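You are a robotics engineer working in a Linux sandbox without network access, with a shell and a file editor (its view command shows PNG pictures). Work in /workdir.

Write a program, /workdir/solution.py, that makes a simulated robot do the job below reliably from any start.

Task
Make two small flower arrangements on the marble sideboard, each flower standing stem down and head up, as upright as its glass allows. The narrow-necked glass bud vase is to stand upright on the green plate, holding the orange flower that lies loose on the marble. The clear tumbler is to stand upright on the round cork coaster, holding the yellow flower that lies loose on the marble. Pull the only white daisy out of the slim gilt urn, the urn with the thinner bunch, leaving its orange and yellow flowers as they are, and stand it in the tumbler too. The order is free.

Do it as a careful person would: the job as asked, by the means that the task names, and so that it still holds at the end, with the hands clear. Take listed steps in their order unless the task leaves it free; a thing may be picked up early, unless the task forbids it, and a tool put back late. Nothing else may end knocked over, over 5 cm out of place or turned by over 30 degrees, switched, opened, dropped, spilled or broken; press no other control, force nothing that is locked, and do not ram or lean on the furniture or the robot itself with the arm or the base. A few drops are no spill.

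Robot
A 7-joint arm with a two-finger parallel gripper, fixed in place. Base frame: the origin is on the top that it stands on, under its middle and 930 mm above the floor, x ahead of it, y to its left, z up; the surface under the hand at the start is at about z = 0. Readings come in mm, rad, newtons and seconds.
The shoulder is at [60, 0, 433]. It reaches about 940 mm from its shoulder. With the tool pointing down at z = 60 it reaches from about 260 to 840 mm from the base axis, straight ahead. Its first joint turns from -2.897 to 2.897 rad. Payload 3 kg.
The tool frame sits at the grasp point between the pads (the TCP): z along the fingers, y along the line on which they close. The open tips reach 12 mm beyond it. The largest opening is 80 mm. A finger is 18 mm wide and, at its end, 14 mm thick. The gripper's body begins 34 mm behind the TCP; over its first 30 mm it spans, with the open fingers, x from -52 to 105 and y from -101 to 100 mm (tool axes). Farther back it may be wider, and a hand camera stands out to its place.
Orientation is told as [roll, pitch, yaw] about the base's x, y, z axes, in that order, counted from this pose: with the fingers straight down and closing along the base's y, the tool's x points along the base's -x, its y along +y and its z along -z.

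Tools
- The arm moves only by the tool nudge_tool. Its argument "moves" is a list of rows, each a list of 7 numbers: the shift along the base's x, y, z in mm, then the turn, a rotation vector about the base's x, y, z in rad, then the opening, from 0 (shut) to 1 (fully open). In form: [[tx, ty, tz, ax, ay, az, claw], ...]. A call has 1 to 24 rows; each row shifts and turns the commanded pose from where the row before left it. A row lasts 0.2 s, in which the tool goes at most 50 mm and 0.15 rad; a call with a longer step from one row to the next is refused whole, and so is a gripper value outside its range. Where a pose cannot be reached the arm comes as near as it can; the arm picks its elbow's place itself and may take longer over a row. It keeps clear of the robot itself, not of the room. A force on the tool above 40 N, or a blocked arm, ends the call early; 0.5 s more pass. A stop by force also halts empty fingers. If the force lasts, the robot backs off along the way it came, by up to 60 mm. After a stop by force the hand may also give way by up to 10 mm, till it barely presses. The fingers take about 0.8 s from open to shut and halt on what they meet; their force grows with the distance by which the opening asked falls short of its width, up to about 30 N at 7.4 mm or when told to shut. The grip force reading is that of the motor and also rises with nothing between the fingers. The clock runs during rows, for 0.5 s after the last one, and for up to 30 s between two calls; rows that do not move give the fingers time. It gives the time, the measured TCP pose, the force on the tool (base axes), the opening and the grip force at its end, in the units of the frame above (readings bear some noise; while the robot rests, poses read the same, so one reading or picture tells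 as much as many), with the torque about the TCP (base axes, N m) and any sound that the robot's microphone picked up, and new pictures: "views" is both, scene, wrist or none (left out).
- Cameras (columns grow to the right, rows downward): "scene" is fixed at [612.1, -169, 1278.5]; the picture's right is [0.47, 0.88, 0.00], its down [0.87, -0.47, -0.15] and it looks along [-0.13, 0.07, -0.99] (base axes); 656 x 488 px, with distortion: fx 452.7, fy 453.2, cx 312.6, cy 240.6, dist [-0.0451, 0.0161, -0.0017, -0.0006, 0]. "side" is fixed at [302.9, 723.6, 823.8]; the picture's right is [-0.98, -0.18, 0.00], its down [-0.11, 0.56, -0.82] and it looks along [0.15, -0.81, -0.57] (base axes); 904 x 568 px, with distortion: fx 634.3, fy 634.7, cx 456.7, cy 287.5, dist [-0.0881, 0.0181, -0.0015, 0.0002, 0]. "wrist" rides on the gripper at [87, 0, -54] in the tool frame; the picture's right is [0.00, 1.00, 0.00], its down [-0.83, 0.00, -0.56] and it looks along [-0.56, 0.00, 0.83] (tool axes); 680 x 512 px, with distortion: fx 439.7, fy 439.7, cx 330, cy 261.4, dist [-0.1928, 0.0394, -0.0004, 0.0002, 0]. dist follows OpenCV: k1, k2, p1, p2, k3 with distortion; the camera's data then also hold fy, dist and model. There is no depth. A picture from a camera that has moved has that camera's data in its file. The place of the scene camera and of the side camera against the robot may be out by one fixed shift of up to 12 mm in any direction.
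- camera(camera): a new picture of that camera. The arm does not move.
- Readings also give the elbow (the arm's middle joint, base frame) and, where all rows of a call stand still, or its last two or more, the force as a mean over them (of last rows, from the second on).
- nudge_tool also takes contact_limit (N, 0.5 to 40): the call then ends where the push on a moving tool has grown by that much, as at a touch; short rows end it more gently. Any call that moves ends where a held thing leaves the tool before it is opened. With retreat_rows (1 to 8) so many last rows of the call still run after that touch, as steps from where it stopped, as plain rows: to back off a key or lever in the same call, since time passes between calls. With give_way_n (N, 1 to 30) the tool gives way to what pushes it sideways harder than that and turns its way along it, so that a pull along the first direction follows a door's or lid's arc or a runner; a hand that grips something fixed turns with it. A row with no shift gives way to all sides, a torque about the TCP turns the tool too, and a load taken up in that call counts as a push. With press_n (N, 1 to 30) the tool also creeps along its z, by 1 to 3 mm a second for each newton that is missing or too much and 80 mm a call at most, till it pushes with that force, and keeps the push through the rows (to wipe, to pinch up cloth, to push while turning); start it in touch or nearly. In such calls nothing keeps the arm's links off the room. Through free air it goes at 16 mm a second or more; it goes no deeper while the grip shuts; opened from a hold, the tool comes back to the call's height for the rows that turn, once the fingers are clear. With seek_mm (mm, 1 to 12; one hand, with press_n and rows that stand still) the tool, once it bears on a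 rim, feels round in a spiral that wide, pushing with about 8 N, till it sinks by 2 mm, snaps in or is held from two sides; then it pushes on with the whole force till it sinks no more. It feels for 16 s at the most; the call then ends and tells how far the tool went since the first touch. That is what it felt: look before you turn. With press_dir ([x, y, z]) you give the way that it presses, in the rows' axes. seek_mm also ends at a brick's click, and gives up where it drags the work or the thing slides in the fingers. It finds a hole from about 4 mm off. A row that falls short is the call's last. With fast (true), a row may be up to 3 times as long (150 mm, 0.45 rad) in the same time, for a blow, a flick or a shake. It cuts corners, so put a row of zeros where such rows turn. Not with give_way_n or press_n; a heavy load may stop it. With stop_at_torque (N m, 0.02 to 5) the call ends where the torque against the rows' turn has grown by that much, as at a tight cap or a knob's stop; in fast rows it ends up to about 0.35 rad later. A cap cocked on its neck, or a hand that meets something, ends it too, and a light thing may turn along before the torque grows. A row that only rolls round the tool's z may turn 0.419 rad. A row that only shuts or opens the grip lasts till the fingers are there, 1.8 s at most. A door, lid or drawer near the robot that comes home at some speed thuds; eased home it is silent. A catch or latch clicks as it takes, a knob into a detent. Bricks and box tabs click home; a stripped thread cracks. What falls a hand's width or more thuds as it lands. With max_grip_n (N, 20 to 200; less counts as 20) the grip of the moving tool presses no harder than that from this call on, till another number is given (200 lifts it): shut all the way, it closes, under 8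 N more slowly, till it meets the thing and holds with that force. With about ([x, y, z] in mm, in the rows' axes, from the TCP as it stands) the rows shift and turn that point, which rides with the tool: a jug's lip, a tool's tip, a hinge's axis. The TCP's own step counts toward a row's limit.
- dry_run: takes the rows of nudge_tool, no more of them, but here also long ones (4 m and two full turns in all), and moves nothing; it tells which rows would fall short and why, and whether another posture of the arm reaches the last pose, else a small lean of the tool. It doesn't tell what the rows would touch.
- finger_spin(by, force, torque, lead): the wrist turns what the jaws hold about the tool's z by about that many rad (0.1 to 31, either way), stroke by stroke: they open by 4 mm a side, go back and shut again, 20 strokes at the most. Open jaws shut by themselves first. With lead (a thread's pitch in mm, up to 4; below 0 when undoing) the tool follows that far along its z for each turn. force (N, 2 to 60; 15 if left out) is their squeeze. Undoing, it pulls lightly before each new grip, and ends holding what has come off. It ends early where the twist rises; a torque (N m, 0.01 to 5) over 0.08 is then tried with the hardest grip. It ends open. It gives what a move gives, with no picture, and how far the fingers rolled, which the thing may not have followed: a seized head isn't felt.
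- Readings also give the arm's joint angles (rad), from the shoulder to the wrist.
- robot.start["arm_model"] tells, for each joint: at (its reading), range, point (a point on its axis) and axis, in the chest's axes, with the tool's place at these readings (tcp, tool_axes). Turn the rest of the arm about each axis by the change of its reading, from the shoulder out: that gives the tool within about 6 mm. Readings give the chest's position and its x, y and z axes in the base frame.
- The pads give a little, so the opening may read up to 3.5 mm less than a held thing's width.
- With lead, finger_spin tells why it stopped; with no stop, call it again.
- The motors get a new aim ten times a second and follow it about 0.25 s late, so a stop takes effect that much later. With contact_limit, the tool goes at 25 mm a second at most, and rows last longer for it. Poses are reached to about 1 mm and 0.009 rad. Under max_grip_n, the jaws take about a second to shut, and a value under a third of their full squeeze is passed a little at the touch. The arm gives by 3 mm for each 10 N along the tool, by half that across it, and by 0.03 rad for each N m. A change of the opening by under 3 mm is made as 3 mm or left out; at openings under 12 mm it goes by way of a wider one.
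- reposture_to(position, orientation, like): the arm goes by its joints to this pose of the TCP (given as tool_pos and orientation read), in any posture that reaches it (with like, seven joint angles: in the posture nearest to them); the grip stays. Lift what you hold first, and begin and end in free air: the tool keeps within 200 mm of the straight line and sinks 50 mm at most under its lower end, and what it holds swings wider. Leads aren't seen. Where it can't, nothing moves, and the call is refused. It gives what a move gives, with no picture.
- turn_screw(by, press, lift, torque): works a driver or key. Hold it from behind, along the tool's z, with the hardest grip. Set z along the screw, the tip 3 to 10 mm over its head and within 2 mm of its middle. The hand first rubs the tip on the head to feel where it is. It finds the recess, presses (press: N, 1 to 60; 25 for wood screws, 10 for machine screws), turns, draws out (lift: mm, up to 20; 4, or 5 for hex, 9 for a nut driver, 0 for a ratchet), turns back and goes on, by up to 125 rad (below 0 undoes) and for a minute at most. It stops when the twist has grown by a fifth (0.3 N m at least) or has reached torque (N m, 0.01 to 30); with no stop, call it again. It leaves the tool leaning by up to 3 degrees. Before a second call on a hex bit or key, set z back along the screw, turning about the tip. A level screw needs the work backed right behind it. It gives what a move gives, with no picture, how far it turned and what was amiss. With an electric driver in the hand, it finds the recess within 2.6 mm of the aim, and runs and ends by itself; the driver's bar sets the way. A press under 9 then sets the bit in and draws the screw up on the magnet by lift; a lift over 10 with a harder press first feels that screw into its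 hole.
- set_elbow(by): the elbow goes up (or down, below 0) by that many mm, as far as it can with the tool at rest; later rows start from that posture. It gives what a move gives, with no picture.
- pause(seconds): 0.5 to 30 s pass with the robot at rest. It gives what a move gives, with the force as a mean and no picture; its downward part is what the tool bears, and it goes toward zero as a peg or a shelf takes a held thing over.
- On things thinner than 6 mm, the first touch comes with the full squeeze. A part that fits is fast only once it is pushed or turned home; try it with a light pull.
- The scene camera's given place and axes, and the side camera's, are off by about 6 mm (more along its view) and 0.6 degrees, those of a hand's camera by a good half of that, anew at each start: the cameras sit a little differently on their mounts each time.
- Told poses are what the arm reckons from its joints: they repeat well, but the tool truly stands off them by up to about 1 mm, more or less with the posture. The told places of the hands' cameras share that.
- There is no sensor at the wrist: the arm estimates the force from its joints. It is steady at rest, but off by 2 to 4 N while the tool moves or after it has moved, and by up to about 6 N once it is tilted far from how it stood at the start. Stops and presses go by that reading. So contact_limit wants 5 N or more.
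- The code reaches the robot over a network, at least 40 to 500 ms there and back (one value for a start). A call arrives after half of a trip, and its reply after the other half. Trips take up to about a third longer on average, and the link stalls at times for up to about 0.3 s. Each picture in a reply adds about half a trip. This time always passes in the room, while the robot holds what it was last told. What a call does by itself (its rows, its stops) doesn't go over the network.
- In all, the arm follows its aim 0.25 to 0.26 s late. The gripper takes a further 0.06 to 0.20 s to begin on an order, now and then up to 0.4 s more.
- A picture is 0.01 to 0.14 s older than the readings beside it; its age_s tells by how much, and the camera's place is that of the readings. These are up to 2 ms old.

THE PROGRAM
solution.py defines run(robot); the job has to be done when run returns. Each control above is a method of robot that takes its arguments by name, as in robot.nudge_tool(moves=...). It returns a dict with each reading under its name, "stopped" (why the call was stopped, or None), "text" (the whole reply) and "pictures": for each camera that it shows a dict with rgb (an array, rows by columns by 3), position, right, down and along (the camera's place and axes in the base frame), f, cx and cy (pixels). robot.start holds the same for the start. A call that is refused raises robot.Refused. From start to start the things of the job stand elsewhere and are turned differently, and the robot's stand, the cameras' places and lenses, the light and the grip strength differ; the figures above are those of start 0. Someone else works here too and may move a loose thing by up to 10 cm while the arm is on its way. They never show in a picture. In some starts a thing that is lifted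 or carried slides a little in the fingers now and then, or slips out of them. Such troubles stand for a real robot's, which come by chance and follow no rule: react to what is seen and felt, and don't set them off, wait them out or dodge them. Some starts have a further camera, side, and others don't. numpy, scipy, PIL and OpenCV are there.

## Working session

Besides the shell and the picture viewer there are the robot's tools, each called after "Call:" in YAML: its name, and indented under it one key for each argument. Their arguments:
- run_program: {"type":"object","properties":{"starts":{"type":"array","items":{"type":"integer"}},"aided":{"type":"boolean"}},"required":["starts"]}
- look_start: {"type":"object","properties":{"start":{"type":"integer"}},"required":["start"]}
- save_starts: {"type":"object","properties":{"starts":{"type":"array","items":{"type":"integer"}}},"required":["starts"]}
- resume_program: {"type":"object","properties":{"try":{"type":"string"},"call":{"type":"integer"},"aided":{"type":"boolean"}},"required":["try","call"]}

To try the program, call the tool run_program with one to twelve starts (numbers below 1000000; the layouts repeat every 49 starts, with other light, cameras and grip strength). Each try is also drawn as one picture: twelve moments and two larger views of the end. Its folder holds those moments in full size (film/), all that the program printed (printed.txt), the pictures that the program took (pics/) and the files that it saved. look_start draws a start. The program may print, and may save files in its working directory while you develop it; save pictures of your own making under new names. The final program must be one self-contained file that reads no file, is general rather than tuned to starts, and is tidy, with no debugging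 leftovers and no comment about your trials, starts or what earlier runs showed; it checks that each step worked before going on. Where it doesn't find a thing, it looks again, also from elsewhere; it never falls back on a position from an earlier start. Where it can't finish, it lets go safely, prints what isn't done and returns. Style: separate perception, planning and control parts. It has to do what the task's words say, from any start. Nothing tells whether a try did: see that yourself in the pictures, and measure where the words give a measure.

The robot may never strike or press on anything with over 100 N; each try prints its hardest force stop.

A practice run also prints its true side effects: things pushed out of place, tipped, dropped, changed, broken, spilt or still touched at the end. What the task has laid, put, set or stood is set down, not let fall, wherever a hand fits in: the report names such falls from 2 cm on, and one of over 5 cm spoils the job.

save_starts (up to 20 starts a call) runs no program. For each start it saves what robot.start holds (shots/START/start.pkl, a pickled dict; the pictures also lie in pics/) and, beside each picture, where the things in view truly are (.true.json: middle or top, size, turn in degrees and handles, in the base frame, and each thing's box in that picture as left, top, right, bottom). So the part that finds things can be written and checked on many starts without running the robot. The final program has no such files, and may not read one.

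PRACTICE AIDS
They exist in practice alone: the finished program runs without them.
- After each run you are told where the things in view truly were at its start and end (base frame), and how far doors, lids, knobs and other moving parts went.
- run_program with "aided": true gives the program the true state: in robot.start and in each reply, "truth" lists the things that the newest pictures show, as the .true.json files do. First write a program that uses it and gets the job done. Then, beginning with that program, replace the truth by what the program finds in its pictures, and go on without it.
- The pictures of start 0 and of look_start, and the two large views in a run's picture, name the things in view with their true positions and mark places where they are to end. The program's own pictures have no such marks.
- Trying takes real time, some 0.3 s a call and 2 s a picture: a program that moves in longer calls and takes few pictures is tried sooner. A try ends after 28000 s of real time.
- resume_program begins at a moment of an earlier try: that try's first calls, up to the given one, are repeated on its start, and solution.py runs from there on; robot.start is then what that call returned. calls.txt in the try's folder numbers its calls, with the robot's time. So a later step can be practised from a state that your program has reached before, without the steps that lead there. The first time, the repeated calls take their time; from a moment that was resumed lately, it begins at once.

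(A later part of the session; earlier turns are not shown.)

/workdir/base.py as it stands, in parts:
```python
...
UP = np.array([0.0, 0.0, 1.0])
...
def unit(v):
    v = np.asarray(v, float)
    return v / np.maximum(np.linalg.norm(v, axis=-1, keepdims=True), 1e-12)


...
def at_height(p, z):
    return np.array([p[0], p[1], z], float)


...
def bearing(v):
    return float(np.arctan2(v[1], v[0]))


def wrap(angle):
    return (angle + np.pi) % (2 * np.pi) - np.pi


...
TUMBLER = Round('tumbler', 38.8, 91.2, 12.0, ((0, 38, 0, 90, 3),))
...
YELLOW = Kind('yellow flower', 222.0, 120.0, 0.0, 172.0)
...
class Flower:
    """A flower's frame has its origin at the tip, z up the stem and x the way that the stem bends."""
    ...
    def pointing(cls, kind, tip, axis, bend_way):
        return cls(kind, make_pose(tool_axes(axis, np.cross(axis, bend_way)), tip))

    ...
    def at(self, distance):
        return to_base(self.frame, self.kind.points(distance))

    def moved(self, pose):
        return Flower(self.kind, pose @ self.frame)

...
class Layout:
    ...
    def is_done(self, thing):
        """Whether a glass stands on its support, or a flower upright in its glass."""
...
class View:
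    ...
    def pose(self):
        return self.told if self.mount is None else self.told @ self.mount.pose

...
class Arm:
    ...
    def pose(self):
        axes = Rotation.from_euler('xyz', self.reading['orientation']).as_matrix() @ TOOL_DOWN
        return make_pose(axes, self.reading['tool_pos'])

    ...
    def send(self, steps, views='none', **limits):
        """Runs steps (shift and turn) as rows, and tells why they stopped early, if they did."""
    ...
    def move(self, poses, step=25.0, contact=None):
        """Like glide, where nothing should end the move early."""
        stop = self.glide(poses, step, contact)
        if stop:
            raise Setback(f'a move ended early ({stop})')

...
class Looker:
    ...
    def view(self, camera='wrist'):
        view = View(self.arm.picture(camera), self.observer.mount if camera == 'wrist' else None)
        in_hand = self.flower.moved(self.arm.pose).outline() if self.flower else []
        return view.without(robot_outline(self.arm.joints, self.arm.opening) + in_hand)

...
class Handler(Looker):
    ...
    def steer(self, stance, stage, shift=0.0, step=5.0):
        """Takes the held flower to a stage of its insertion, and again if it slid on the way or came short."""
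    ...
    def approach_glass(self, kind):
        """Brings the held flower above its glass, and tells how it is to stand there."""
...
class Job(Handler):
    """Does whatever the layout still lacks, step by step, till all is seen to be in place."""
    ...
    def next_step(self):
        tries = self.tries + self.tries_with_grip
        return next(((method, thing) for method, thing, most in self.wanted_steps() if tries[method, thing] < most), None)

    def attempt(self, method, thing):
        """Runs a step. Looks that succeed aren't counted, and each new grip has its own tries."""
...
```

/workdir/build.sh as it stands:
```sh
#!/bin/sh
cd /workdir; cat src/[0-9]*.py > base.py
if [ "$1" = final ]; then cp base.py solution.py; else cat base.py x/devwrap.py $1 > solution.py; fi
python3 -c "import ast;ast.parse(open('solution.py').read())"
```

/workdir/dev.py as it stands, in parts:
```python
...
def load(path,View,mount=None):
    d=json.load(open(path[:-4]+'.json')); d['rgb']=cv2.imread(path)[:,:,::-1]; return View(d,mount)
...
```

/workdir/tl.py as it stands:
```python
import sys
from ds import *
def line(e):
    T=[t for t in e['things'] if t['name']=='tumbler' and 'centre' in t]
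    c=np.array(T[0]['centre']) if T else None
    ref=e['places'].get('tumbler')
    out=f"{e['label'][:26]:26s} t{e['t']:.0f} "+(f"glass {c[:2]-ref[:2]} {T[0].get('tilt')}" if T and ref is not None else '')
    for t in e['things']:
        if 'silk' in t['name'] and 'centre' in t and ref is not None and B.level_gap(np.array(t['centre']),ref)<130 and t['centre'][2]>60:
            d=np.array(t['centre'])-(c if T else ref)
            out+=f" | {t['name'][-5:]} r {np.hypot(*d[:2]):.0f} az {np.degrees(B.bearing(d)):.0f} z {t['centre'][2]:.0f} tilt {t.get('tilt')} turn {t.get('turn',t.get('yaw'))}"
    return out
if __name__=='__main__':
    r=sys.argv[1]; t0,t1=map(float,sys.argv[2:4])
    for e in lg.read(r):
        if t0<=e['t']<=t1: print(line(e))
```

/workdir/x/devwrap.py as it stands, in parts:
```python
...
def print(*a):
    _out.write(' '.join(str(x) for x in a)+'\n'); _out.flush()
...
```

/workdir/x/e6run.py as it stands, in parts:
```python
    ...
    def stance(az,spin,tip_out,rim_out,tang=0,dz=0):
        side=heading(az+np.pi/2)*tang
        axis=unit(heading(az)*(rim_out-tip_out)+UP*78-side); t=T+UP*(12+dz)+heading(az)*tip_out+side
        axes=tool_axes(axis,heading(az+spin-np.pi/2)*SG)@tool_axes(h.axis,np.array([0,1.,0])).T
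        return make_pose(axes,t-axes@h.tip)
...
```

View /workdir/runs/025_start3/film.png

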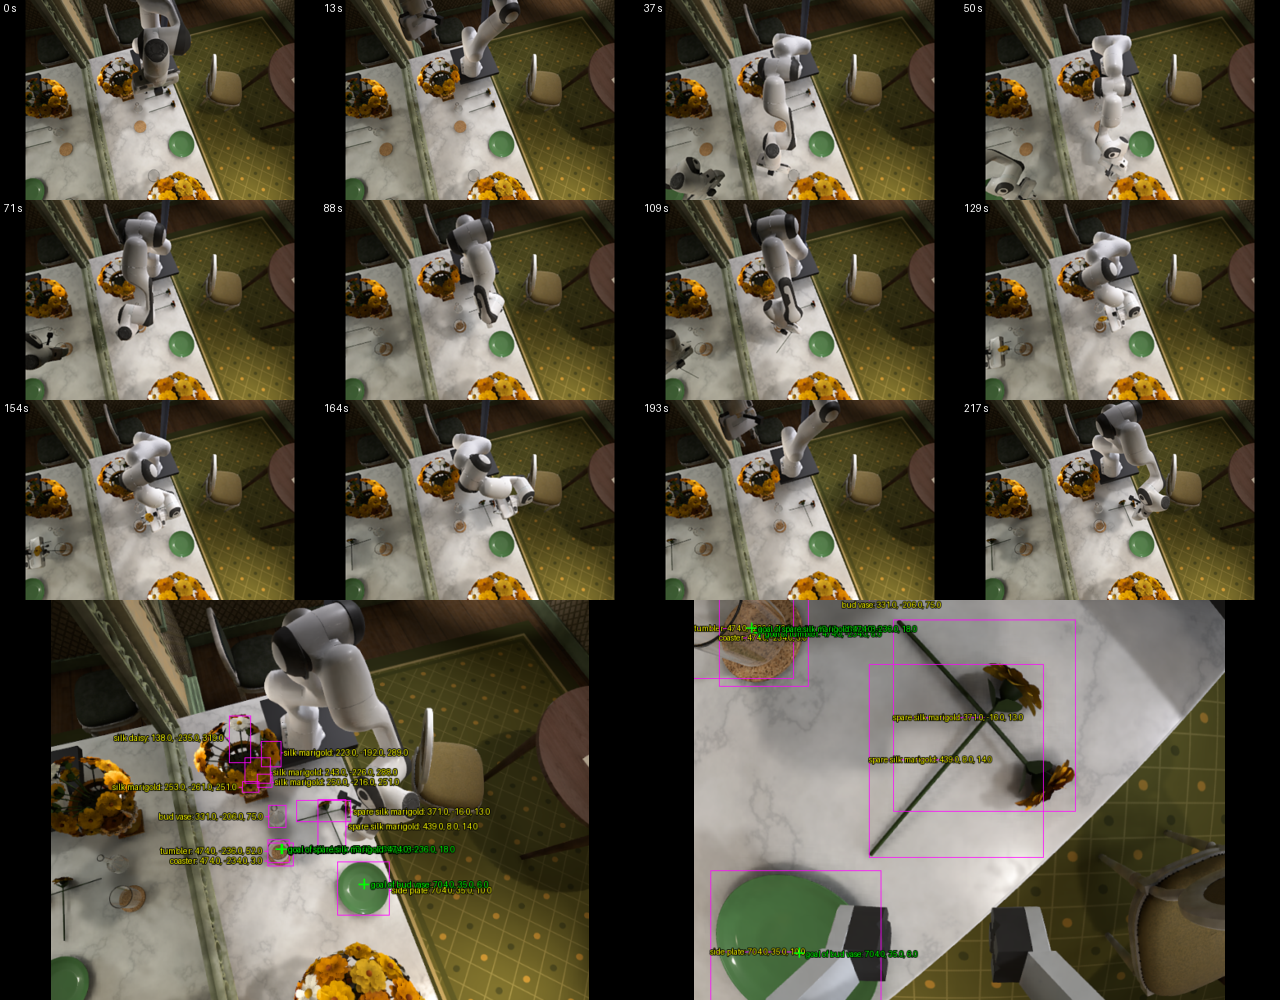

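```bash
cd /workdir && python tl.py runs/025_start3 130 200; python tl.py runs/025_start1 400 480 | cut -c1-120
```

```text
21 follow_flower<steer     t130 glass [-0.1 -0.3] 0 | igold r 31 az 88 z 138 tilt 3 turn -8.0
22 follow_flower<steer     t133 glass [-0.1 -0.3] 0 | igold r 35 az 90 z 137 tilt 3 turn -8.0
23 follow_flower<steer     t135 glass [-0.1 -0.3] 0 | igold r 35 az 88 z 137 tilt 3 turn -8.0
24 follow_flower<steer     t138 glass [-0.1 -0.3] 0 | igold r 35 az 88 z 137 tilt 4 turn -8.0
25 follow_flower<steer     t140 glass [-0.1 -0.3] 0 | igold r 35 az 90 z 138 tilt 4 turn -8.0
26 follow_flower<seat_flow t144 glass [-0.1 -0.3] 0 | igold r 35 az 88 z 131 tilt 4 turn -8.0
27 _state                  t145 glass [-0.1 -0.3] 0 | igold r 35 az 88 z 131 tilt 4 turn -8.0
28 _state                  t148 glass [-0.1 -0.3] 0 | igold r 39 az 80 z 120 tilt 28 turn -28.0
29 _state                  t154 glass [-0.1 -0.3] 0 | igold r 39 az 80 z 120 tilt 28 turn -28.0
30                         t155 glass [-0.1 -0.3] 0 | igold r 39 az 80 z 120 tilt 28 turn -28.0
31 look<locate             t170 glass [-0.1 -0.3] 0
32 look<locate             t174 glass [-0.1 -0.3] 0
33 look<study              t181 glass [-0.4 -0.4] 0
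34 look<study              t186 glass [-0.4 -0.4] 0
35 surveys<search          t194 glass [-0.4 -0.4] 0
36 surveys<search          t194 glass [-0.4 -0.4] 0
37 surveys<search          t197 glass [-0.4 -0.4] 0
97 _state                  t402 glass [0.1 0.1] 0 | igold r 36 az 32 z 125 tilt 21 turn -28.0
98                         t403 glass [0.1 0.1] 0 | igold r 36 az 32 z 125 tilt 21 turn -28.0
99 look<locate             t418 glass [0.1 0.1] 0
100 look<locate            t424 glass [-0.   0.3] 0
101 look<study             t429 glass [-0.1  0.3] 0
102 look<study             t437 glass [-0.1  0.3] 0
103 surveys<search         t442 glass [-0.1  0.3] 0
104 surveys<search         t443 glass [-0.1  0.3] 0
105 surveys<search         t445 glass [-0.1  0.3] 0
106 look<surveys           t448 glass [-0.1  0.3] 0
107 look<surveys           t455 glass [-0.1  0.3] 0
108 look<surveys           t459 glass [-0.1  0.3] 0
109 look<surveys           t466 glass [-0.1  0.3] 0
110 look<surveys           t474 glass [-0.1  0.3] 0
111 look<surveys           t478 glass [-0.1  0.3] 0
```

```bash
cd /workdir && cat > x/feel.py <<'E'

_pr=print
def say(*a): _pr('#',*a)
def setup(j,kind):
    for _ in range(12):
        L=j.layout
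        if L.held is kind: return
        if not L.held and not j.observer.missing:
            if not L.is_done(TUMBLER): j.attempt(j.pick_glass,TUMBLER)
            elif TUMBLER not in j.inspected: j.attempt(j.inspect,TUMBLER)
            else: j.attempt(j.pick_flower,kind)
        else: j.attempt(*j.next_step())
def run(robot):
    j=Job(robot); arm=j.arm; R=[]
    try:
        setup(j,YELLOW); stance=j.approach_glass(YELLOW); j.steer(stance,1)
        out=stance.out; side=np.cross(UP,out); M=np.array([out,side,UP])
        def pose_for(r,tilt):
            floor=j.layout.places[TUMBLER]+UP*16
            f=Flower.pointing(YELLOW,floor+out*r,unit(UP+out*np.tan(np.radians(tilt))),stance.flower.frame[:3,0])
            return f.frame@np.linalg.inv(j.flower.frame)
        def rec(tag):
            r=arm.reading; f=j.flower.moved(arm.pose); c=j.layout.places[TUMBLER]
            R.append((tag,(f.tip-c)@out,(f.at(75)-c)@out,M@r['ft_force'],M@r['moment'],r['stopped']))
        def glass():
            j.view('scene'); d=M@(_true['tumbler']-j.layout.places[TUMBLER]); say('glass',d,[t.get('tilt') for t in _log[-1]['things'] if t['name']=='tumbler']); return d
        say('fing',np.degrees(wrap(bearing(arm.pose[:3,2])-bearing(out))))
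        for tag,r0,tilt,n in (('tip',22,0,26),('rim',16,9,24)):
            arm.move([pose_for(r0,tilt)],3.0); glass()
            for k in range(n):
                arm.send([[*(out*0.5),0,0,0]]); rec(tag)
            glass()
            for k in range(12):
                arm.send([[*(-out*0.5),0,0,0]]); rec(tag+'back')
            d=glass(); j.layout.places[TUMBLER]=j.layout.places[TUMBLER]+at_height(d@M,0)
        for tq in (0.03,0.06,0.12):
            for tag,r0,tilt,ang in (('tip',22,3,0.0025),('rim',14,10,0.004)):
                arm.move([pose_for(r0,tilt)],3.0); rec('from')
                arm.send([[0,0,0,*(-side*ang)]]*6); rec('pre')
                arm.send([[0,0,0,*(-side*ang)]]*22,stop_at_torque=tq); rec(f'turn{tag}{tq}'); say(tag,tq,R[-1][1:3],R[-1][-1]); d=glass()
                arm.move([pose_for(r0,tilt)],3.0)
                d=glass(); j.layout.places[TUMBLER]=j.layout.places[TUMBLER]+at_height(d@M,0)
    except Exception: say(traceback.format_exc())
    finally: pickle.dump(_log,open('log.pkl','wb')); pickle.dump(R,open('feel.pkl','wb'))
E
./build.sh x/feel.py
```

```text
(no output)
```

Call:
run_program:
  starts: [1,3,7]
  aided: true

```text
start 1: the program ran to its end; ended at 246 s after 188 calls; force stops 0; side effects: spare flower is still touched; picture: runs/026_start1/film.png
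truly, at the start (base frame, mm): spare silk marigold middle [480.0, -16.0, 13.0], turned 180.0 degrees; bud vase top [487.0, -188.0, 12.0], turned 88.0 degrees; bud vase middle [487.0, -188.0, 75.0], turned 88.0 degrees; side plate top [712.0, -17.0, 6.0], turned 103.0 degrees; tumbler middle [902.0, -102.0, 46.0], turned -102.0 degrees; coaster top [691.0, -234.0, 6.0], turned 20.0 degrees; silk daisy middle [238.0, -235.0, 319.0], turned -180.0 degrees; tumbler top [902.0, -102.0, 12.0], turned -102.0 degrees; spare silk marigold middle [360.0, -16.0, 13.0], turned 180.0 degrees; silk marigold middle [323.0, -192.0, 289.0], turned -180.0 degrees; silk marigold middle [250.0, -178.0, 278.0], turned 180.0 degrees; silk marigold middle [343.0, -226.0, 288.0], turned 180.0 degrees; silk marigold middle [276.0, -180.0, 251.0], turned 180.0 degrees; silk marigold middle [350.0, -216.0, 251.0], turned 180.0 degrees; silk marigold middle [223.0, -184.0, 252.0], turned 179.0 degrees; silk marigold middle [353.0, -293.0, 282.0], turned -180.0 degrees
truly, at the end (base frame, mm): spare silk marigold middle [480.0, -16.0, 13.0], turned 180.0 degrees; bud vase middle [487.0, -188.0, 75.0], turned 88.0 degrees; side plate top [712.0, -17.0, 6.0], turned 103.0 degrees; tumbler middle [692.0, -243.0, 52.0], turned -129.0 degrees; coaster top [691.0, -237.0, 6.0], turned 20.0 degrees; silk daisy middle [238.0, -235.0, 319.0], turned -180.0 degrees; tumbler top [692.0, -243.0, 18.0], turned -129.0 degrees; spare silk marigold middle [692.0, -276.0, 136.0], turned 4.0 degrees; coaster middle [691.0, -237.0, 3.0], turned 20.0 degrees; silk marigold middle [1015.0, -216.0, 254.0], turned 180.0 degrees; side plate middle [712.0, -17.0, 10.0], turned 103.0 degrees; silk daisy middle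 [1012.0, -145.0, 253.0], turned -180.0 degrees; silk marigold middle [353.0, -261.0, 251.0], turned -180.0 degrees; silk marigold middle [350.0, -216.0, 251.0], turned 180.0 degrees; silk marigold middle [349.0, -319.0, 254.0], turned -180.0 degrees; silk marigold middle [1022.0, -187.0, 292.0], turned 180.0 degrees
truly, parts that move: silver drawer slides from 0 (shut) to 400 (open) mm: 0 at the start, 0 to 0 on the way, 0 at the end; silver drawer ring turns from 0 (shut) to 120 (open) degrees: 0 at the start, 0 to 0 on the way, 0 at the end

start 3: the program ran to its end; ended at 262 s after 189 calls; force stops 0; side effects: spare flower is still touched; picture: runs/026_start3/film.png
truly, at the start (base frame, mm): spare silk marigold middle [380.0, -16.0, 13.0], turned 180.0 degrees; bud vase middle [331.0, -206.0, 75.0], turned 82.0 degrees; side plate top [704.0, 35.0, 6.0], turned -15.0 degrees; tumbler middle [846.0, -238.0, 46.0], turned 128.0 degrees; coaster top [474.0, -234.0, 6.0], turned -150.0 degrees; silk daisy middle [138.0, -235.0, 319.0], turned -180.0 degrees; tumbler top [846.0, -238.0, 12.0], turned 128.0 degrees; spare silk marigold middle [260.0, -16.0, 13.0], turned 180.0 degrees; silk marigold middle [243.0, -226.0, 288.0], turned 180.0 degrees; silk marigold middle [223.0, -192.0, 289.0], turned -180.0 degrees; silk marigold middle [253.0, -293.0, 282.0], turned -180.0 degrees; silk marigold middle [250.0, -216.0, 251.0], turned 180.0 degrees; silk marigold middle [253.0, -261.0, 251.0], turned -180.0 degrees; silk marigold middle [150.0, -178.0, 278.0], turned 180.0 degrees; silk marigold middle [231.0, -332.0, 285.0], turned 180.0 degrees; silk marigold middle [176.0, -180.0, 251.0], turned 180.0 degrees
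truly, at the end (base frame, mm): spare silk marigold middle [380.0, -16.0, 13.0], turned 180.0 degrees; bud vase middle [331.0, -206.0, 75.0], turned 82.0 degrees; side plate top [704.0, 35.0, 6.0], turned -15.0 degrees; tumbler middle [475.0, -239.0, 52.0], turned 49.0 degrees; coaster top [473.0, -237.0, 6.0], turned -150.0 degrees; silk daisy middle [138.0, -235.0, 319.0], turned -180.0 degrees; tumbler top [475.0, -239.0, 18.0], turned 49.0 degrees; spare silk marigold middle [467.0, -271.0, 136.0], turned -25.0 degrees; coaster middle [473.0, -237.0, 3.0], turned -150.0 degrees; silk marigold middle [253.0, -261.0, 251.0], turned -180.0 degrees; silk marigold middle [250.0, -216.0, 251.0], turned 180.0 degrees; silk marigold middle [249.0, -319.0, 254.0], turned -180.0 degrees; silk marigold middle [253.0, -293.0, 282.0], turned -180.0 degrees; silk marigold middle [243.0, -226.0, 288.0], turned 180.0 degrees; silk marigold middle [220.0, -351.0, 250.0], turned 180.0 degrees; silk marigold middle [231.0, -332.0, 285.0], turned 180.0 degrees
truly, parts that move: silver drawer slides from 0 (shut) to 400 (open) mm: 0 at the start, 0 to 0 on the way, 0 at the end; drawer key turns from 0 (shut) to 90 (open) degrees: -0 at the start, -0 to -0 on the way, -0 at the end; silver drawer ring turns from 0 (shut) to 120 (open) degrees: 0 at the start, 0 to 0 on the way, 0 at the end

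start 7: the program ran to its end; ended at 253 s after 184 calls; force stops 0; side effects: spare flower is still touched; picture: runs/026_start7/film.png
truly, at the start (base frame, mm): spare silk marigold middle [328.0, -351.0, 13.0], turned 135.0 degrees; bud vase top [176.0, -457.0, 12.0], turned 62.0 degrees; bud vase middle [176.0, -457.0, 75.0], turned 62.0 degrees; side plate top [603.0, -508.0, 6.0], turned -127.0 degrees; tumbler middle [503.0, -714.0, 46.0], turned 149.0 degrees; coaster top [331.0, -618.0, 6.0], turned -98.0 degrees; silk daisy middle [3.0, -335.0, 319.0], turned 135.0 degrees; tumbler top [503.0, -714.0, 12.0], turned 149.0 degrees; spare silk marigold middle [243.0, -266.0, 13.0], turned 135.0 degrees; silk marigold middle [92.0, -364.0, 289.0], turned 135.0 degrees; silk marigold middle [83.0, -402.0, 288.0], turned 135.0 degrees; silk marigold middle [51.0, -303.0, 278.0], turned 135.0 degrees; silk marigold middle [43.0, -456.0, 282.0], turned 135.0 degrees; silk marigold middle [95.0, -401.0, 251.0], turned 135.0 degrees; silk marigold middle [69.0, -322.0, 251.0], turned 135.0 degrees; silk marigold middle [65.0, -434.0, 251.0], turned 135.0 degrees
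truly, at the end (base frame, mm): spare silk marigold middle [328.0, -351.0, 13.0], turned 135.0 degrees; bud vase top [176.0, -457.0, 12.0], turned 62.0 degrees; bud vase middle [176.0, -457.0, 75.0], turned 62.0 degrees; side plate top [603.0, -508.0, 6.0], turned -127.0 degrees; tumbler middle [324.0, -623.0, 52.0], turned 174.0 degrees; coaster top [328.0, -620.0, 6.0], turned -98.0 degrees; silk daisy middle [3.0, -335.0, 319.0], turned 135.0 degrees; tumbler top [324.0, -623.0, 18.0], turned 174.0 degrees; spare silk marigold middle [295.0, -641.0, 136.0], turned -61.0 degrees; coaster middle [328.0, -620.0, 3.0], turned -98.0 degrees; silk marigold middle [65.0, -434.0, 251.0], turned 135.0 degrees; silk marigold middle [95.0, -401.0, 251.0], turned 135.0 degrees; silk marigold middle [21.0, -472.0, 254.0], turned 135.0 degrees; silk marigold middle [43.0, -456.0, 282.0], turned 135.0 degrees; silk marigold middle [565.0, -870.0, 254.0], turned 135.0 degrees; silk marigold middle [83.0, -402.0, 288.0], turned 135.0 degrees
truly, parts that move: silver drawer slides from 0 (shut) to 400 (open) mm: 0 at the start, 0 to 0 on the way, 0 at the end; drawer key turns from 0 (shut) to 90 (open) degrees: -0 at the start, -0 to -0 on the way, -0 at the end; silver drawer ring turns from 0 (shut) to 120 (open) degrees: 0 at the start, 0 to 0 on the way, 0 at the end; candle drawer ring turns from 0 (shut) to 120 (open) degrees: 0 at the start, 0 to 0 on the way, 0 at the end
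```

```bash
cd /workdir; for s in 1 3 7; do echo == $s; grep "^#\|^Setback" runs/026_start$s/dev.txt | cut -c1-190; done; cat > t9.py <<'E'
import pickle,numpy as np,matplotlib
matplotlib.use('Agg')
import matplotlib.pyplot as P
f,a=P.subplots(3,4,figsize=(16,9))
for i,s in enumerate((1,3,7)):
    R=pickle.load(open(f'runs/026_start{s}/feel.pkl','rb'))
    for k,t in enumerate(('tip','rim')):
        for tag,c in ((t,'b'),(t+'back','r')):
            r=[x for x in R if x[0]==tag]; X=[x[1+k] for x in r]
            a[i,2*k].plot(X,[x[4][1] for x in r],c+'.-'); a[i,2*k].set_title(f'{s} {t} moment')
            a[i,2*k+1].plot(X,[x[3][0] for x in r],c+'.-'); a[i,2*k+1].set_title('force')
P.tight_layout();P.savefig('o.png',dpi=80)
E
python t9.py
```

```text
== 1
# fing 0.2944771075989538
# glass [-0.1 -1.  46. ] [0, None]
# glass [ 2.9 -1.  46. ] [0, None]
# glass [ 2.9 -1.  46. ] [0, None]
# glass [ 0.  0. 46.] [0, None]
# glass [ 3.  0. 46.] [0, None]
# glass [ 3.  0. 46.] [0, None]
# tip 0.03 (np.float64(26.20916709880578), np.float64(28.499031989689854)) stopped in row 5: the torque grew by the amount asked; the commanded pose is now the measured one
# glass [ 0.  0. 46.] [0, None]
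# glass [ 0.  0. 46.] [0, None]
# rim 0.03 (np.float64(22.204517708523895), np.float64(31.772656904841654)) stopped in row 8: the torque grew by the amount asked; the commanded pose is now the measured one
# glass [ 0.  0. 46.] [0, None]
# glass [ 0.  0. 46.] [0, None]
# tip 0.06 (np.float64(29.22869888611592), np.float64(30.324879218467345)) stopped in row 10: the torque grew by the amount asked; the commanded pose is now the measured one
# glass [ 0.  0. 46.] [0, None]
# glass [ 0.  0. 46.] [0, None]
# rim 0.06 (np.float64(18.396018964972654), np.float64(29.67485346952327)) stopped in row 3: the torque grew by the amount asked; the commanded pose is now the measured one
# glass [ 0.  0. 46.] [0, None]
# glass [ 0.  0. 46.] [0, None]
# tip 0.12 (np.float64(32.86414123296811), np.float64(32.14420649126282)) stopped in row 22: the torque grew by the amount asked; the commanded pose is now the measured one
# glass [ 0.  0. 46.] [0, None]
# glass [ 0.  0. 46.] [0, None]
# rim 0.12 (np.float64(20.338192827955993), np.float64(30.50444871722874)) stopped in row 5: the torque grew by the amount asked; the commanded pose is now the measured one
# glass [ 0.  0. 46.] [0, None]
# glass [ 0.  0. 46.] [0, None]
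== 3
# fing 0.28664400561283365
# glass [-0.4  0.4 46. ] [0, None]
# glass [ 1.8 -0.1 46. ] [0, None]
# glass [ 1.8 -0.1 46. ] [0, None]
# glass [ 0.  0. 46.] [0, None]
# glass [ 2.9  0.8 46. ] [0, None]
# glass [ 2.9  0.8 46. ] [0, None]
# tip 0.03 (np.float64(23.300762247350292), np.float64(26.43372888009153)) stopped in row 2: the torque grew by the amount asked; the commanded pose is now the measured one
# glass [ 0.  0. 46.] [0, None]
# glass [ 0.  0. 46.] [0, None]
# rim 0.03 (np.float64(18.194446683105166), np.float64(29.38759168587578)) stopped in row 4: the torque grew by the amount asked; the commanded pose is now the measured one
# glass [ 0.  0. 46.] [0, None]
# glass [ 0.  0. 46.] [0, None]
# tip 0.06 (np.float64(24.896499805928688), np.float64(27.729931754602408)) stopped in row 2: the torque grew by the amount asked; the commanded pose is now the measured one
# glass [ 0.  0. 46.] [0, None]
# glass [ 0.  0. 46.] [0, None]
# rim 0.06 (np.float64(23.687584842081645), np.float64(32.27738784016706)) stopped in row 11: the torque grew by the amount asked; the commanded pose is now the measured one
# glass [ 0.  0. 46.] [0, None]
# glass [ 0.  0. 46.] [0, None]
# tip 0.12 (np.float64(32.43062793396133), np.float64(31.741805288822313)) None
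# glass [ 0.  0. 46.] [0, None]
# glass [ 0.  0. 46.] [0, None]
# rim 0.12 (np.float64(22.549956844136332), np.float64(31.81438981143444)) stopped in row 9: the torque grew by the amount asked; the commanded pose is now the measured one
# glass [ 0.  0. 46.] [0, None]
# glass [ 0.  0. 46.] [0, None]
== 7
# fing 0.20761959317852388
# glass [-0.1 -0.3 46. ] [0, None]
# glass [ 2.6  0.4 46. ] [0, None]
# glass [ 2.6  0.4 46. ] [0, None]
# glass [ 0.  0. 46.] [0, None]
# glass [ 3.6  0.2 46. ] [0, None]
# glass [ 3.6  0.2 46. ] [0, None]
# tip 0.03 (np.float64(25.123512723803533), np.float64(27.957014848648456)) stopped in row 4: the torque grew by the amount asked; the commanded pose is now the measured one
# glass [ 0.  0. 46.] [0, None]
# glass [ 0.  0. 46.] [0, None]
# rim 0.03 (np.float64(31.54806521855222), np.float64(36.618187144796664)) None
# glass [ 1.4  0.4 46. ] [0, None]
# glass [ 1.4  0.4 46. ] [0, None]
# tip 0.06 (np.float64(24.38760361245488), np.float64(27.00184076404132)) stopped in row 3: the torque grew by the amount asked; the commanded pose is now the measured one
# glass [ 0.  0. 46.] [0, None]
# glass [ 0.  0. 46.] [0, None]
# rim 0.06 (np.float64(25.565143428962852), np.float64(33.87278975712397)) stopped in row 11: the torque grew by the amount asked; the commanded pose is now the measured one
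# glass [ 0.  0. 46.] [0, None]
# glass [ 0.  0. 46.] [0, None]
# tip 0.12 (np.float64(30.932661110986846), np.float64(31.347827988438546)) stopped in row 13: the torque grew by the amount asked; the commanded pose is now the measured one
# glass [ 0.  0. 46.] [0, None]
# glass [ 0.  0. 46.] [0, None]
# rim 0.12 (np.float64(30.92292344414807), np.float64(36.365700697172244)) None
# glass [ 0.9 -0.5 46. ] [0, None]
# glass [ 0.9 -0.5 46. ] [0, None]Traceback (most recent call last):
  File "/workdir/t9.py", line 1, in <module>
    import pickle,numpy as np,matplotlib
ModuleNotFoundError: No module named 'matplotlib'
```

```bash
cd /workdir && cat > t9.py <<'E'
import pickle,numpy as np
np.set_printoptions(precision=2,suppress=True,linewidth=250)
for i,s in enumerate((1,3,7)):
    R=pickle.load(open(f'runs/026_start{s}/feel.pkl','rb'))
    for k,t in enumerate(('tip','rim')):
        r=[x for x in R if x[0] in(t,t+'back')][6:]
        print(s,t,'r  ',' '.join(f'{x[1+k]:5.1f}' for x in r))
        print('   mom   ',' '.join(f'{x[4][1]*100:5.0f}' for x in r))
        print('   force ',' '.join(f'{x[3][0]:5.1f}' for x in r))
E
python t9.py
```

```text
1 tip r    25.9  26.8  27.6  28.0  27.8  29.0  28.9  29.8  29.8  30.0  30.1  31.1  31.2  31.9  32.5  32.7  33.6  33.6  34.5  35.3  35.1  35.0  33.8  34.1  33.0  32.9  31.8  31.9  30.9  31.2  29.9  30.0
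   mom       -5    -7   -10    -4    -5    -0     1     1    -7     6     1    -2    -4    -2     5    -0    -2     2     9    15    -1    -3    -6    -5    -3    -1    10    11     7     7    14    14
   force   -2.6  -2.4  -2.4  -2.4  -2.3  -2.7  -2.6  -3.1  -2.8  -3.3  -3.1  -3.4  -3.0  -3.8  -4.4  -4.0  -3.8  -3.8  -3.5  -3.8  -2.9  -2.9  -3.2  -3.3  -2.7  -2.8  -2.1  -2.2  -1.5  -1.5  -1.4  -1.3
1 rim r    29.9  30.9  30.8  31.9  31.8  32.9  32.8  34.2  34.1  35.1  35.1  35.6  35.7  36.4  36.6  37.4  37.9  38.0  38.2  38.2  37.5  37.5  36.3  36.4  35.5  35.5  34.6  34.6  33.6  33.6
   mom       12     5     3    -2    -1   -17   -16   -13   -11    -3    -3    12    10    12    10    14    11    10     7     4     2     4    17    17    11    10    18    20    17    18
   force   -2.6  -3.3  -3.3  -2.6  -2.7  -3.0  -2.9  -2.4  -2.4  -2.9  -2.8  -3.2  -3.1  -3.0  -2.7  -3.0  -3.1  -3.0  -2.8  -2.6  -1.2  -1.3  -0.8  -0.7  -0.9  -0.9  -1.8  -1.9  -1.4  -1.5
3 tip r    26.3  26.2  27.0  27.0  28.2  28.2  29.2  29.1  30.1  30.1  30.7  30.9  31.4  32.4  32.6  33.2  33.3  34.0  34.8  34.8  34.9  34.9  34.3  34.4  33.4  33.4  32.5  32.5  31.5  31.5  30.4  30.4
   mom        2     2   -10    -9   -17   -17   -11   -11   -15   -15    -7   -12   -10    -3    -3     4     1     4     9     1    -4    -7   -17   -17   -14   -16   -10   -12   -16   -16   -12   -12
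   force   -2.1  -2.1  -1.6  -1.8  -0.2  -0.1  -0.8  -0.8  -1.1  -1.1  -1.5  -1.3  -1.3  -2.1  -2.1  -2.5  -2.5  -2.8  -3.5  -3.1  -2.8  -2.7  -1.7  -1.7  -1.4  -1.2  -1.2  -1.2  -1.0  -1.0  -0.3  -0.2
3 rim r    31.5  31.4  32.4  32.4  33.2  33.2  34.3  34.3  35.2  36.2  35.8  36.4  37.3  37.1  37.9  37.9  38.7  38.8  39.0  39.0  38.2  38.3  37.2  37.2  36.1  36.3  35.3  35.3  34.4  34.4
   mom      -13   -12    -2    -3    -6    -4   -19   -19   -35   -29   -30   -28   -22   -26   -27   -26   -15   -17   -18   -22   -24   -25    -8    -8    -9    -9    -9   -11   -17   -18
   force   -1.6  -1.6  -1.6  -1.6  -2.1  -2.0  -1.1  -1.1  -1.5  -1.3  -0.9  -2.4  -2.9  -2.7  -2.4  -2.5  -2.5  -2.5  -1.9  -1.8   0.3   0.2  -0.9  -0.9  -1.5  -1.0  -0.7  -0.8   0.1   0.1
7 tip r    26.2  27.1  27.0  28.5  28.3  28.3  29.9  29.8  29.8  30.5  30.7  30.7  30.9  31.4  31.8  32.7  33.1  34.0  34.2  34.8  35.4  34.5  34.5  34.5  33.0  33.0  32.3  32.5  31.0  31.1  30.1  29.5
   mom      -54   -60   -61   -63   -62   -61   -63   -65   -65   -52   -56   -40   -36   -32   -39   -37   -37   -38   -48   -20   -33   -39   -39   -39   -60   -60   -59   -60   -40   -40   -37   -42
   force    2.2   1.7   1.7   2.3   2.3   2.3   2.4   2.5   2.5   4.4   4.6   2.9   2.6   2.8   3.2   2.4   2.6   2.1   2.7   1.5   2.2   2.9   2.8   2.9   3.3   3.3   3.7   3.7   3.6   3.6   3.7   2.8
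7 rim r    31.8  32.4  32.2  33.7  33.6  33.7  35.3  35.3  35.7  36.0  36.2  36.7  37.0  38.3  37.9  38.0  38.9  39.2  39.6  38.9  39.0  38.5  38.0  37.2  37.2  35.7  35.9  35.9  34.2  34.5
   mom      -46   -52   -53   -51   -51   -49   -36   -36   -40   -32   -33   -43   -45   -31   -32   -35   -21   -31   -36   -22   -21   -34   -45   -35   -35   -52   -51   -51   -56   -57
   force    3.1   1.7   1.7   1.6   1.6   1.5   3.8   3.8   3.0   1.9   2.1  -0.3  -0.2  -0.1   0.0   0.1  -0.7  -0.8  -0.6   0.6   0.7   2.6   2.8   1.6   1.6   2.3   2.3   2.4   1.7   1.7
```

```bash
cd /workdir && grep -v "^   \[" runs/025_start6/dev.txt | grep -v "spot\|touch" | awk 'NR>22' | cut -c1-135 | awk '/track/{n++; if(n>2) next} !/track/{n=0} {print}' | head -90
```

```text
      track [-5.1 -0.  -1.1  0.   0.7] 0.34 tilt 3.1 true tilt 3 off [ 0.9  0.2 -0.7]
      track [-5.1 -0.  -1.1  0.   0.7] 0.35 tilt 3.0 true tilt 2 off [ 1.1  0.6 -0.7]
# T1 29.5 33.5 az 150 fing 180 tip [29.   1.2] rim [33.4  0.7] z -1.6 held 3(35,2) 5(38,1) 5(38,1) glass [0.9 0.5]
      track [-4.9 -0.   5.  -0.2  6.4] 0.25 tilt 9.3 true tilt 5 off [ 8.3 -3.9 -0.3]
      track [-4.8 -0.2  4.9 -0.2  5.1] 0.24 tilt 8.1 true tilt 4 off [ 8.4 -4.3 -0.9]
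      CHANGED tumbler [ 656. -102.   52.] -> [ 652. -100.   52.] 0
      track [-4.2 -0.   7.1 -0.3  8.1] 0.17 tilt 4.8 true tilt 0 off [ 8.7 -4.2 -1.2]
      CHANGED tumbler [ 652. -100.   52.] -> [647. -97.  52.] 0
      track [-4.  -0.2  7.9 -0.3  3.7] 0.14 tilt 3.2 true tilt 2 off [ 9.6 -4.5 -0.9]
      track [-4.2 -0.   8.  -0.3  5.9] 0.14 tilt 2.7 true tilt 2 off [ 9.3 -4.9 -0.9]
      CHANGED tumbler [646. -97.  52.] -> [642. -95.  52.] 0
      track [-4.3 -0.3  7.6 -0.3  4.9] 0.15 tilt 2.0 true tilt 2 off [ 8.6 -4.  -0.8]
      track [-4.3 -0.1  7.8 -0.2  4.2] 0.15 tilt 2.8 true tilt 2 off [ 9.3 -5.  -0.9]
# T1 28.5 32 az 150 fing -180 tip [27.   0.3] rim [31.   0.1] z -2.2 held 2(26,1) 39(-40,8) 39(-40,8) glass [16.6 -0.8]
inspect tumbler t 207 cpu 22 mount [ 0.9 -2.1 -1.   0.1  0.1 -0.1]
      match yellow flower tumbler 2 0.75 0.74 tilt 37.9 tip [-26.4  14.6   0. ] true tilt 39 off [0.6 0.9 1.4]
pick_flower yellow flower t 219 cpu 23 mount [ 0.9 -2.1 -1.   0.1  0.1 -0.1]
      match yellow flower tumbler 2 0.73 0.83 tilt 38.5 tip [-26.1  16.7   0. ] true tilt 39 off [0.6 1.  0.7]
      shows_flower True
      match yellow flower tumbler 3 0.72 0.84 tilt 38.5 tip [-26.3  16.4   0. ] true tilt 39 off [0.7 1.1 0.6]
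      track [0. 0. 0. 0. 0.] 0.63 tilt 38.0 true tilt 39 off [0.1 0.5 0.1]
      track [ 0.  -0.  -0.  -0.  -1.5] 0.48 tilt 78.3 true tilt 79 off [-0.3  0.1  0.7]
      begin the tumbler cost 2.5 posture off 0.04
      track [-3.3  0.1 -0.9 -0.  -1.1] 0.36 tilt 11.0 true tilt 11 off [0.3 1.5 0.8]
      track [-3.3  0.1 -0.9 -0.  -0.3] 0.37 tilt 10.3 true tilt 11 off [0.7 0.7 0.6]
# T1 27 33 az -105 fing 0 tip [26.9 -0.7] rim [33.  -0.2] z -0.4 held 5(37,-0) 6(38,-0) 6(38,-0) glass [0. 0.]
      track [-1.4 -0.  -3.7 -0.  -9.1] 0.37 tilt 7.3 true tilt 6 off [1.3 5.1 1.4]
      track [-1.5  0.  -3.7  0.  -7. ] 0.36 tilt 7.4 true tilt 6 off [1.9 5.1 1. ]
# T1 29 31 az -105 fing 0 tip [28.4 -0.1] rim [30.5  0.2] z -0.0 held 1(32,0) 4(37,-2) 4(37,-2) glass [5.1 0.3]
      track [ -1.1   0.1 -15.   -0.2  -4.6] 0.06 tilt 11.8 true tilt 44 off [ 7.6 29.2 21.4]
# setback the yellow flower has slipped
search  t 350 cpu 38 mount [ 0.9 -2.2 -1.2  0.1  0.1 -0.1]
      match yellow flower tumbler 3 0.54 0.87 tilt 42.8 tip [14.2 25.2  0. ] true tilt 44 off [  4.6   0.5 -10. ]
inspect tumbler t 365 cpu 39 mount [ 0.9 -2.2 -1.2  0.1  0.1 -0.1]
      match yellow flower tumbler 2 0.37 0.84 tilt 38.7 tip [14.3 10.9  0. ] true tilt 44 off [ 2.3 -8.3 -4.7]
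pick_flower yellow flower t 376 cpu 39 mount [ 1.  -2.2 -1.1  0.1  0.1 -0.1]
      match yellow flower tumbler 2 0.56 0.56 tilt 37.5 tip [ 6.3 18.5  0. ] true tilt 44 off [ 0.  -0.5 -3.2]
      shows_flower True
      match yellow flower tumbler 3 0.59 0.64 tilt 37.6 tip [ 5.8 17.6  0. ] true tilt 44 off [-0.1 -1.6 -3.3]
      track [-0. -0.  0. -0.  0.] 0.57 tilt 37.5 true tilt 44 off [-0.5 -1.1 -2.9]
      track [-0.  -0.   0.1  0.  -0. ] 0.36 tilt 95.2 true tilt 101 off [-0.8  1.4 -2.5]
      CHANGED tumbler [640. -98.  52.] -> [633. -93.  52.] 0
      track [ 0.4 -0.3  5.2 -0.8  5. ] 0.11 tilt 3.7 true tilt 4 off [ 4.1 -1.7 -0.2]
      CHANGED tumbler [633. -93.  52.] -> [629. -91.  52.] 0
      track [ 0.4 -0.1  5.1 -0.7  5.6] 0.10 tilt 2.9 true tilt 5 off [ 4.2 -2.2 -1.1]
      track [ 1.3 -0.1  4.3 -0.7  4.7] 0.12 tilt 2.1 true tilt 5 off [ 3.1 -1.5 -0.2]
# T1 27 31 az 150 fing -180 tip [28.9 -1. ] rim [32.3 -0.8] z -1.4 held 4(21,0) 39(-38,14) 39(-38,14) glass [15.8 -1.3]
inspect tumbler t 473 cpu 50 mount [ 0.9 -2.1 -0.8  0.1  0.1 -0.2]
      match yellow flower tumbler 2 0.71 0.61 tilt 35.1 tip [-27.9  13.6   0. ] true tilt 39 off [ 4.1 -2.8  3.7]
pick_flower yellow flower t 484 cpu 52 mount [ 1.2 -2.   0.4  0.3  0.1 -0.1]
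      match yellow flower tumbler 2 0.53 0.67 tilt 35.3 tip [-28.4  12.5   0. ] true tilt 39 off [ 4.1 -3.7  3.4]
      shows_flower True
      match yellow flower tumbler 3 0.58 0.69 tilt 35.4 tip [-27.1  15.    0. ] true tilt 39 off [ 4.4 -2.7  3.3]
      track [0. 0. 0. 0. 0.] 0.62 tilt 35.4 true tilt 39 off [ 3.9 -3.2  4. ]
      track [ 0.  0.  0. -0. -0.] 0.38 tilt 90.8 true tilt 94 off [-5.2 -1.5 -2.1]
# setback a move ended early (the held thing left the tool; the commanded pose is now the measured one)
search  t 533 cpu 57 mount [ 1.  -1.7  1.   0.3  0.1 -0.2]
      match yellow flower tumbler 3 0.28 0.00 tilt 23.9 tip [13.  28.1  0. ] 
      match yellow flower None 3 0.53 0.71 tilt 84.8 tip [ 768.8 -111.2    2.5] true tilt 85 off [ 0.   2.3 -0.2]
inspect tumbler t 550 cpu 60 mount [ 1.  -1.7  1.   0.3  0.1 -0.2]
pick_flower yellow flower t 564 cpu 60 mount [ 1.  -1.6  1.   0.3  0.2 -0.2]
      match yellow flower None 1 0.92 0.69 tilt 84.8 tip [ 768.9 -113.8    2.5] true tilt 85 off [-0.2  0.4 -0.2]
      begin take the yellow flower cost 4.8 posture off 0.02
      shows_flower True
      match yellow flower None 2 0.74 0.78 tilt 84.8 tip [ 769.  -113.4    2.5] true tilt 85 off [-0.   0.7 -0.2]
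      track [0. 0. 0. 0. 0.] 0.64 tilt 84.9 true tilt 85 off [ 0.1  1.  -0.6]
      track [0. 0. 0. 0. 0.] 0.36 tilt 75.6 true tilt 75 off [ 0.4 -0.4  0.2]
# T2 27 32 az 0 fing -91 tip [26.2  1.4] rim [31.5  1.3] z 0.4 held 4(34,-2) 6(37,1) 6(37,1) glass [0. 0.]
      track [-2.2 -0.1 -0.1 -0.1  2.3] 0.40 tilt 6.7 true tilt 5 off [ 0.5 -5.7  0.1]
      track [-2.2 -0.2 -0.1 -0.   2.2] 0.38 tilt 7.1 true tilt 8 off [ 0.  -5.7 -0.3]
# T2 28 30 az 0 fing -90 tip [28.7  1.4] rim [30.3  1.1] z -1.7 held 3(31,7) 42(16,-42) 42(16,-42) glass [0. 0.]
inspect tumbler t 693 cpu 70 mount [ 0.9 -1.8  0.3  0.2  0.2 -0.2]
      match yellow flower tumbler 2 0.58 0.60 tilt 37.4 tip [-3.1 25.   0. ] true tilt 42 off [ 0.3  0.6 -2. ]
pick_flower yellow flower t 709 cpu 70 mount [ 1.  -1.8  0.5  0.2  0.1 -0.2]
      match yellow flower tumbler 2 0.61 0.55 tilt 39.1 tip [-2.6 30.9  0. ] true tilt 42 off [-0.2  3.5 -4.1]
      shows_flower True
      match yellow flower tumbler 3 0.61 0.62 tilt 39.0 tip [-3.4 30.   0. ] true tilt 42 off [-0.1  2.9 -4. ]
      track [0. 0. 0. 0. 0.] 0.57 tilt 38.9 true tilt 42 off [-0.3  2.9 -4. ]
      track [0. 0. 0. 0. 0.] 0.37 tilt 95.2 true tilt 98 off [5.3 0.6 0. ]
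# T2 26 30 az -135 fing 90 tip [25.2  0.1] rim [29.5 -0. ] z -6.4 held 4(33,0) 42(33,32) 42(33,32) glass [0. 0.]
inspect tumbler t 798 cpu 78 mount [ 0.8 -1.5  0.8  0.2  0.1 -0.2]
      match yellow flower tumbler 2 0.59 0.67 tilt 35.5 tip [-8.9 21.7  0. ] true tilt 42 off [ 0.6  1.9 -0.8]
pick_flower yellow flower t 811 cpu 80 mount [ 0.9 -1.5  0.9  0.2  0.1 -0.1]
      match yellow flower tumbler 2 0.56 0.65 tilt 35.9 tip [-9.5 21.8  0. ] true tilt 42 off [ 0.5  1.3 -1.3]
      shows_flower True
      match yellow flower tumbler 3 0.59 0.69 tilt 36.2 tip [-7.9 21.7  0. ] true tilt 42 off [ 0.9  0.5 -1.7]
      track [0. 0. 0. 0. 0.] 0.58 tilt 36.2 true tilt 42 off [-0.   0.2 -2.1]
      track [0.  0.  0.  0.  0.7] 0.45 tilt 95.0 true tilt 101 off [ 1.5  0.3 -0.5]
# T2 24 31 az -135 fing 90 tip [22.8 -0.1] rim [30.4  0.2] z -3.3 held 8(35,-1) 46(33,36) 46(33,36) glass [0. 0.]
inspect tumbler t 909 cpu 90 mount [ 0.8 -1.3  1.1  0.2  0.1 -0.2]
```

```bash
cd /workdir && grep -v "^   \[" runs/025_start6/dev.txt | grep -v "spot" | tail -32 | cut -c1-135 | awk '/track/{n++; if(n>3) next} !/track/{n=0} {print}'; echo; grep -v "^   \[" runs/025_start1/dev.txt | grep -v "spot\|touch" | awk '/has slipped/{f=1} f' | cut -c1-135 | awk '/track/{n++; if(n>3) next} !/track/{n=0} {print}' | head -32
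```

```text
      shows_flower False
Setback: the yellow flower has moved.
inspect tumbler t 946 cpu 93 mount [ 0.9 -1.3  1.2  0.3  0.1 -0.1]
      match yellow flower tumbler 2 0.43 0.70 tilt 36.8 tip [-11.9  13.5   0. ] true tilt 46 off [-2.1 -5.5 -4.4]
pick_flower yellow flower t 959 cpu 94 mount [ 0.9 -1.3  1.2  0.3  0.1 -0.1]
      match yellow flower tumbler 2 0.45 0.66 tilt 36.6 tip [-13.   12.4   0. ] true tilt 46 off [-2.  -5.9 -4. ]
      shows_flower True
      match yellow flower tumbler 3 0.50 0.68 tilt 36.9 tip [ 1.8 16.4  0. ] true tilt 46 off [ 2.4 -3.7 -4.5]
      track [-0.  -0.  -0.   0.   1.2] 0.60 tilt 36.5 true tilt 45 off [ 1.2 -3.7 -4.7]
      track [ 0.  -0.1 -0.   0.   1.1] 0.44 tilt 95.3 true tilt 104 off [ 1.  -0.1 -6.3]
      track [ 0.1 -0.2  0.1 -0.  -0.4] 0.40 tilt 8.6 true tilt 12 off [ 4.8 -3.4 -0.2]
      touch False short 1.0 None [-0.8, -1.5, 2.9]
# setback the yellow flower met no floor
      CHANGED tumbler [625. -90.  52.] -> [620. -88.  52.] 0
      track [-6.6  0.  -2.5  0.1  2.1] 0.34 tilt 9.0 true tilt 14 off [ 5.8 -3.8 -0.7]
      track [-6.4  0.  -2.4  0.1  2.2] 0.42 tilt 63.2 true tilt 73 off [ 1.8 -1.4 -6. ]
      track [-6.2 -0.1 -2.3  0.1  1. ] 0.33 tilt 8.4 true tilt 18 off [ 5.2 -4.  -1. ]
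      touch True short 5.6 stopped in row 12: the force on the tool changed by as much as was asked; the commanded pose now lies on the
      track [-6.4 -0.1 -2.8  0.1  2.8] 0.35 tilt 3.5 true tilt 13 off [ 5.6 -4.  -1.2]
# T1 26 30 az -45 fing -0 tip [28.7  2.7] rim [33.6  3.1] z -4.5 held 13(29,2) 39(42,2) 39(42,2) glass [0. 0.]

# setback the yellow flower has slipped
      track [  9.   -0.1 -11.1  -0.1   2.8] 0.09 tilt 8.9 true tilt 23 off [-0.5 -3.   1.3]
# setback a move ended early (the held thing left the tool; the commanded pose is now the measured one)
search  t 213 cpu 24 mount [-2.8  0.2  3.6 -0.2  0.2 -0.2]
      CHANGED tumbler [ 690. -243.   52.] -> [ 698. -238.   52.] 0
      match yellow flower tumbler 3 0.23 0.00 tilt 28.3 tip [27.6 14.2  0. ] 
      match yellow flower None 3 0.44 0.70 tilt 86.7 tip [718.5  50.    9.8] true tilt 90 off [ 4.1  0.5 -5.6]
inspect tumbler t 226 cpu 26 mount [-2.8  0.2  3.6 -0.2  0.2 -0.2]
pick_flower yellow flower t 239 cpu 26 mount [-2.8  0.3  2.9 -0.2  0.2 -0.1]
      match yellow flower None 1 0.77 0.75 tilt 86.6 tip [713.1  49.5   9.4] true tilt 90 off [-0.6 -1.  -5.8]
      shows_flower True
      match yellow flower None 2 0.76 0.82 tilt 86.6 tip [713.4  49.8   9.5] true tilt 90 off [-0.3 -0.7 -5.8]
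      track [0. 0. 0. 0. 0.] 0.64 tilt 86.5 true tilt 90 off [-0.2  0.  -7.3]
      track [-0.2 -0.1 -3.5 -0.  -1.3] 0.29 tilt 98.7 true tilt 102 off [ 1.  -0.4 -7. ]
      track [-0.7 -0.2 -4.4 -0.  -0.1] 0.28 tilt 9.5 true tilt 12 off [-1.4 -5.  -2.1]
# T1 27 31 az -105 fing -0 tip [25.2 -0.6] rim [30.  -0.4] z -2.7 held 7(27,-0) 39(41,-0) 39(41,-0) glass [0. 0.]
inspect tumbler t 311 cpu 33 mount [-3.   0.5  1.8 -0.1  0.2 -0.2]
      match yellow flower tumbler 2 0.68 0.84 tilt 38.7 tip [ 8.1 27.6  0. ] true tilt 39 off [-0.1 -0.6  0.4]
pick_flower yellow flower t 322 cpu 34 mount [-3.1  0.7  1.5 -0.1  0.2 -0.2]
      match yellow flower tumbler 2 0.69 0.77 tilt 39.2 tip [ 8.9 28.2  0. ] true tilt 39 off [ 1.2 -0.9 -0.2]
      shows_flower True
      match yellow flower tumbler 3 0.66 0.80 tilt 39.4 tip [ 8.8 28.9  0. ] true tilt 39 off [ 1.1 -0.5 -0.5]
      track [0. 0. 0. 0. 0.] 0.63 tilt 39.3 true tilt 39 off [-0.3  0.1 -0.5]
      track [0. 0. 0. 0. 0.] 0.35 tilt 95.3 true tilt 95 off [ 0.8  0.5 -0.6]
      track [-3.9  0.1 -4.1 -0.1 -1.8] 0.30 tilt 10.3 true tilt 10 off [-0.4  2.7  0.6]
# T2 28.5 33 az 15 fing -90 tip [28.3 -0.2] rim [33.6 -0.1] z -0.7 held 4(36,-2) 21(35,10) 21(35,10) glass [ 1.  -0.3]
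inspect tumbler t 411 cpu 43 mount [-3.2  0.7  2.9 -0.1  0.2 -0.1]
      begin a place to look from cost 1.0 posture off 0.16
      match yellow flower tumbler 2 0.34 0.00 tilt 32.5 tip [ 5.2 30.6  0. ] 
      match yellow flower tumbler 3 0.22 0.00 tilt 32.5 tip [ 5.  30.6  0. ] 
      match yellow flower tumbler 4 0.20 0.00 tilt 28.9 tip [26.5 16.1  0. ] 
Setback: not seen in the tumbler: yellow flower.
```

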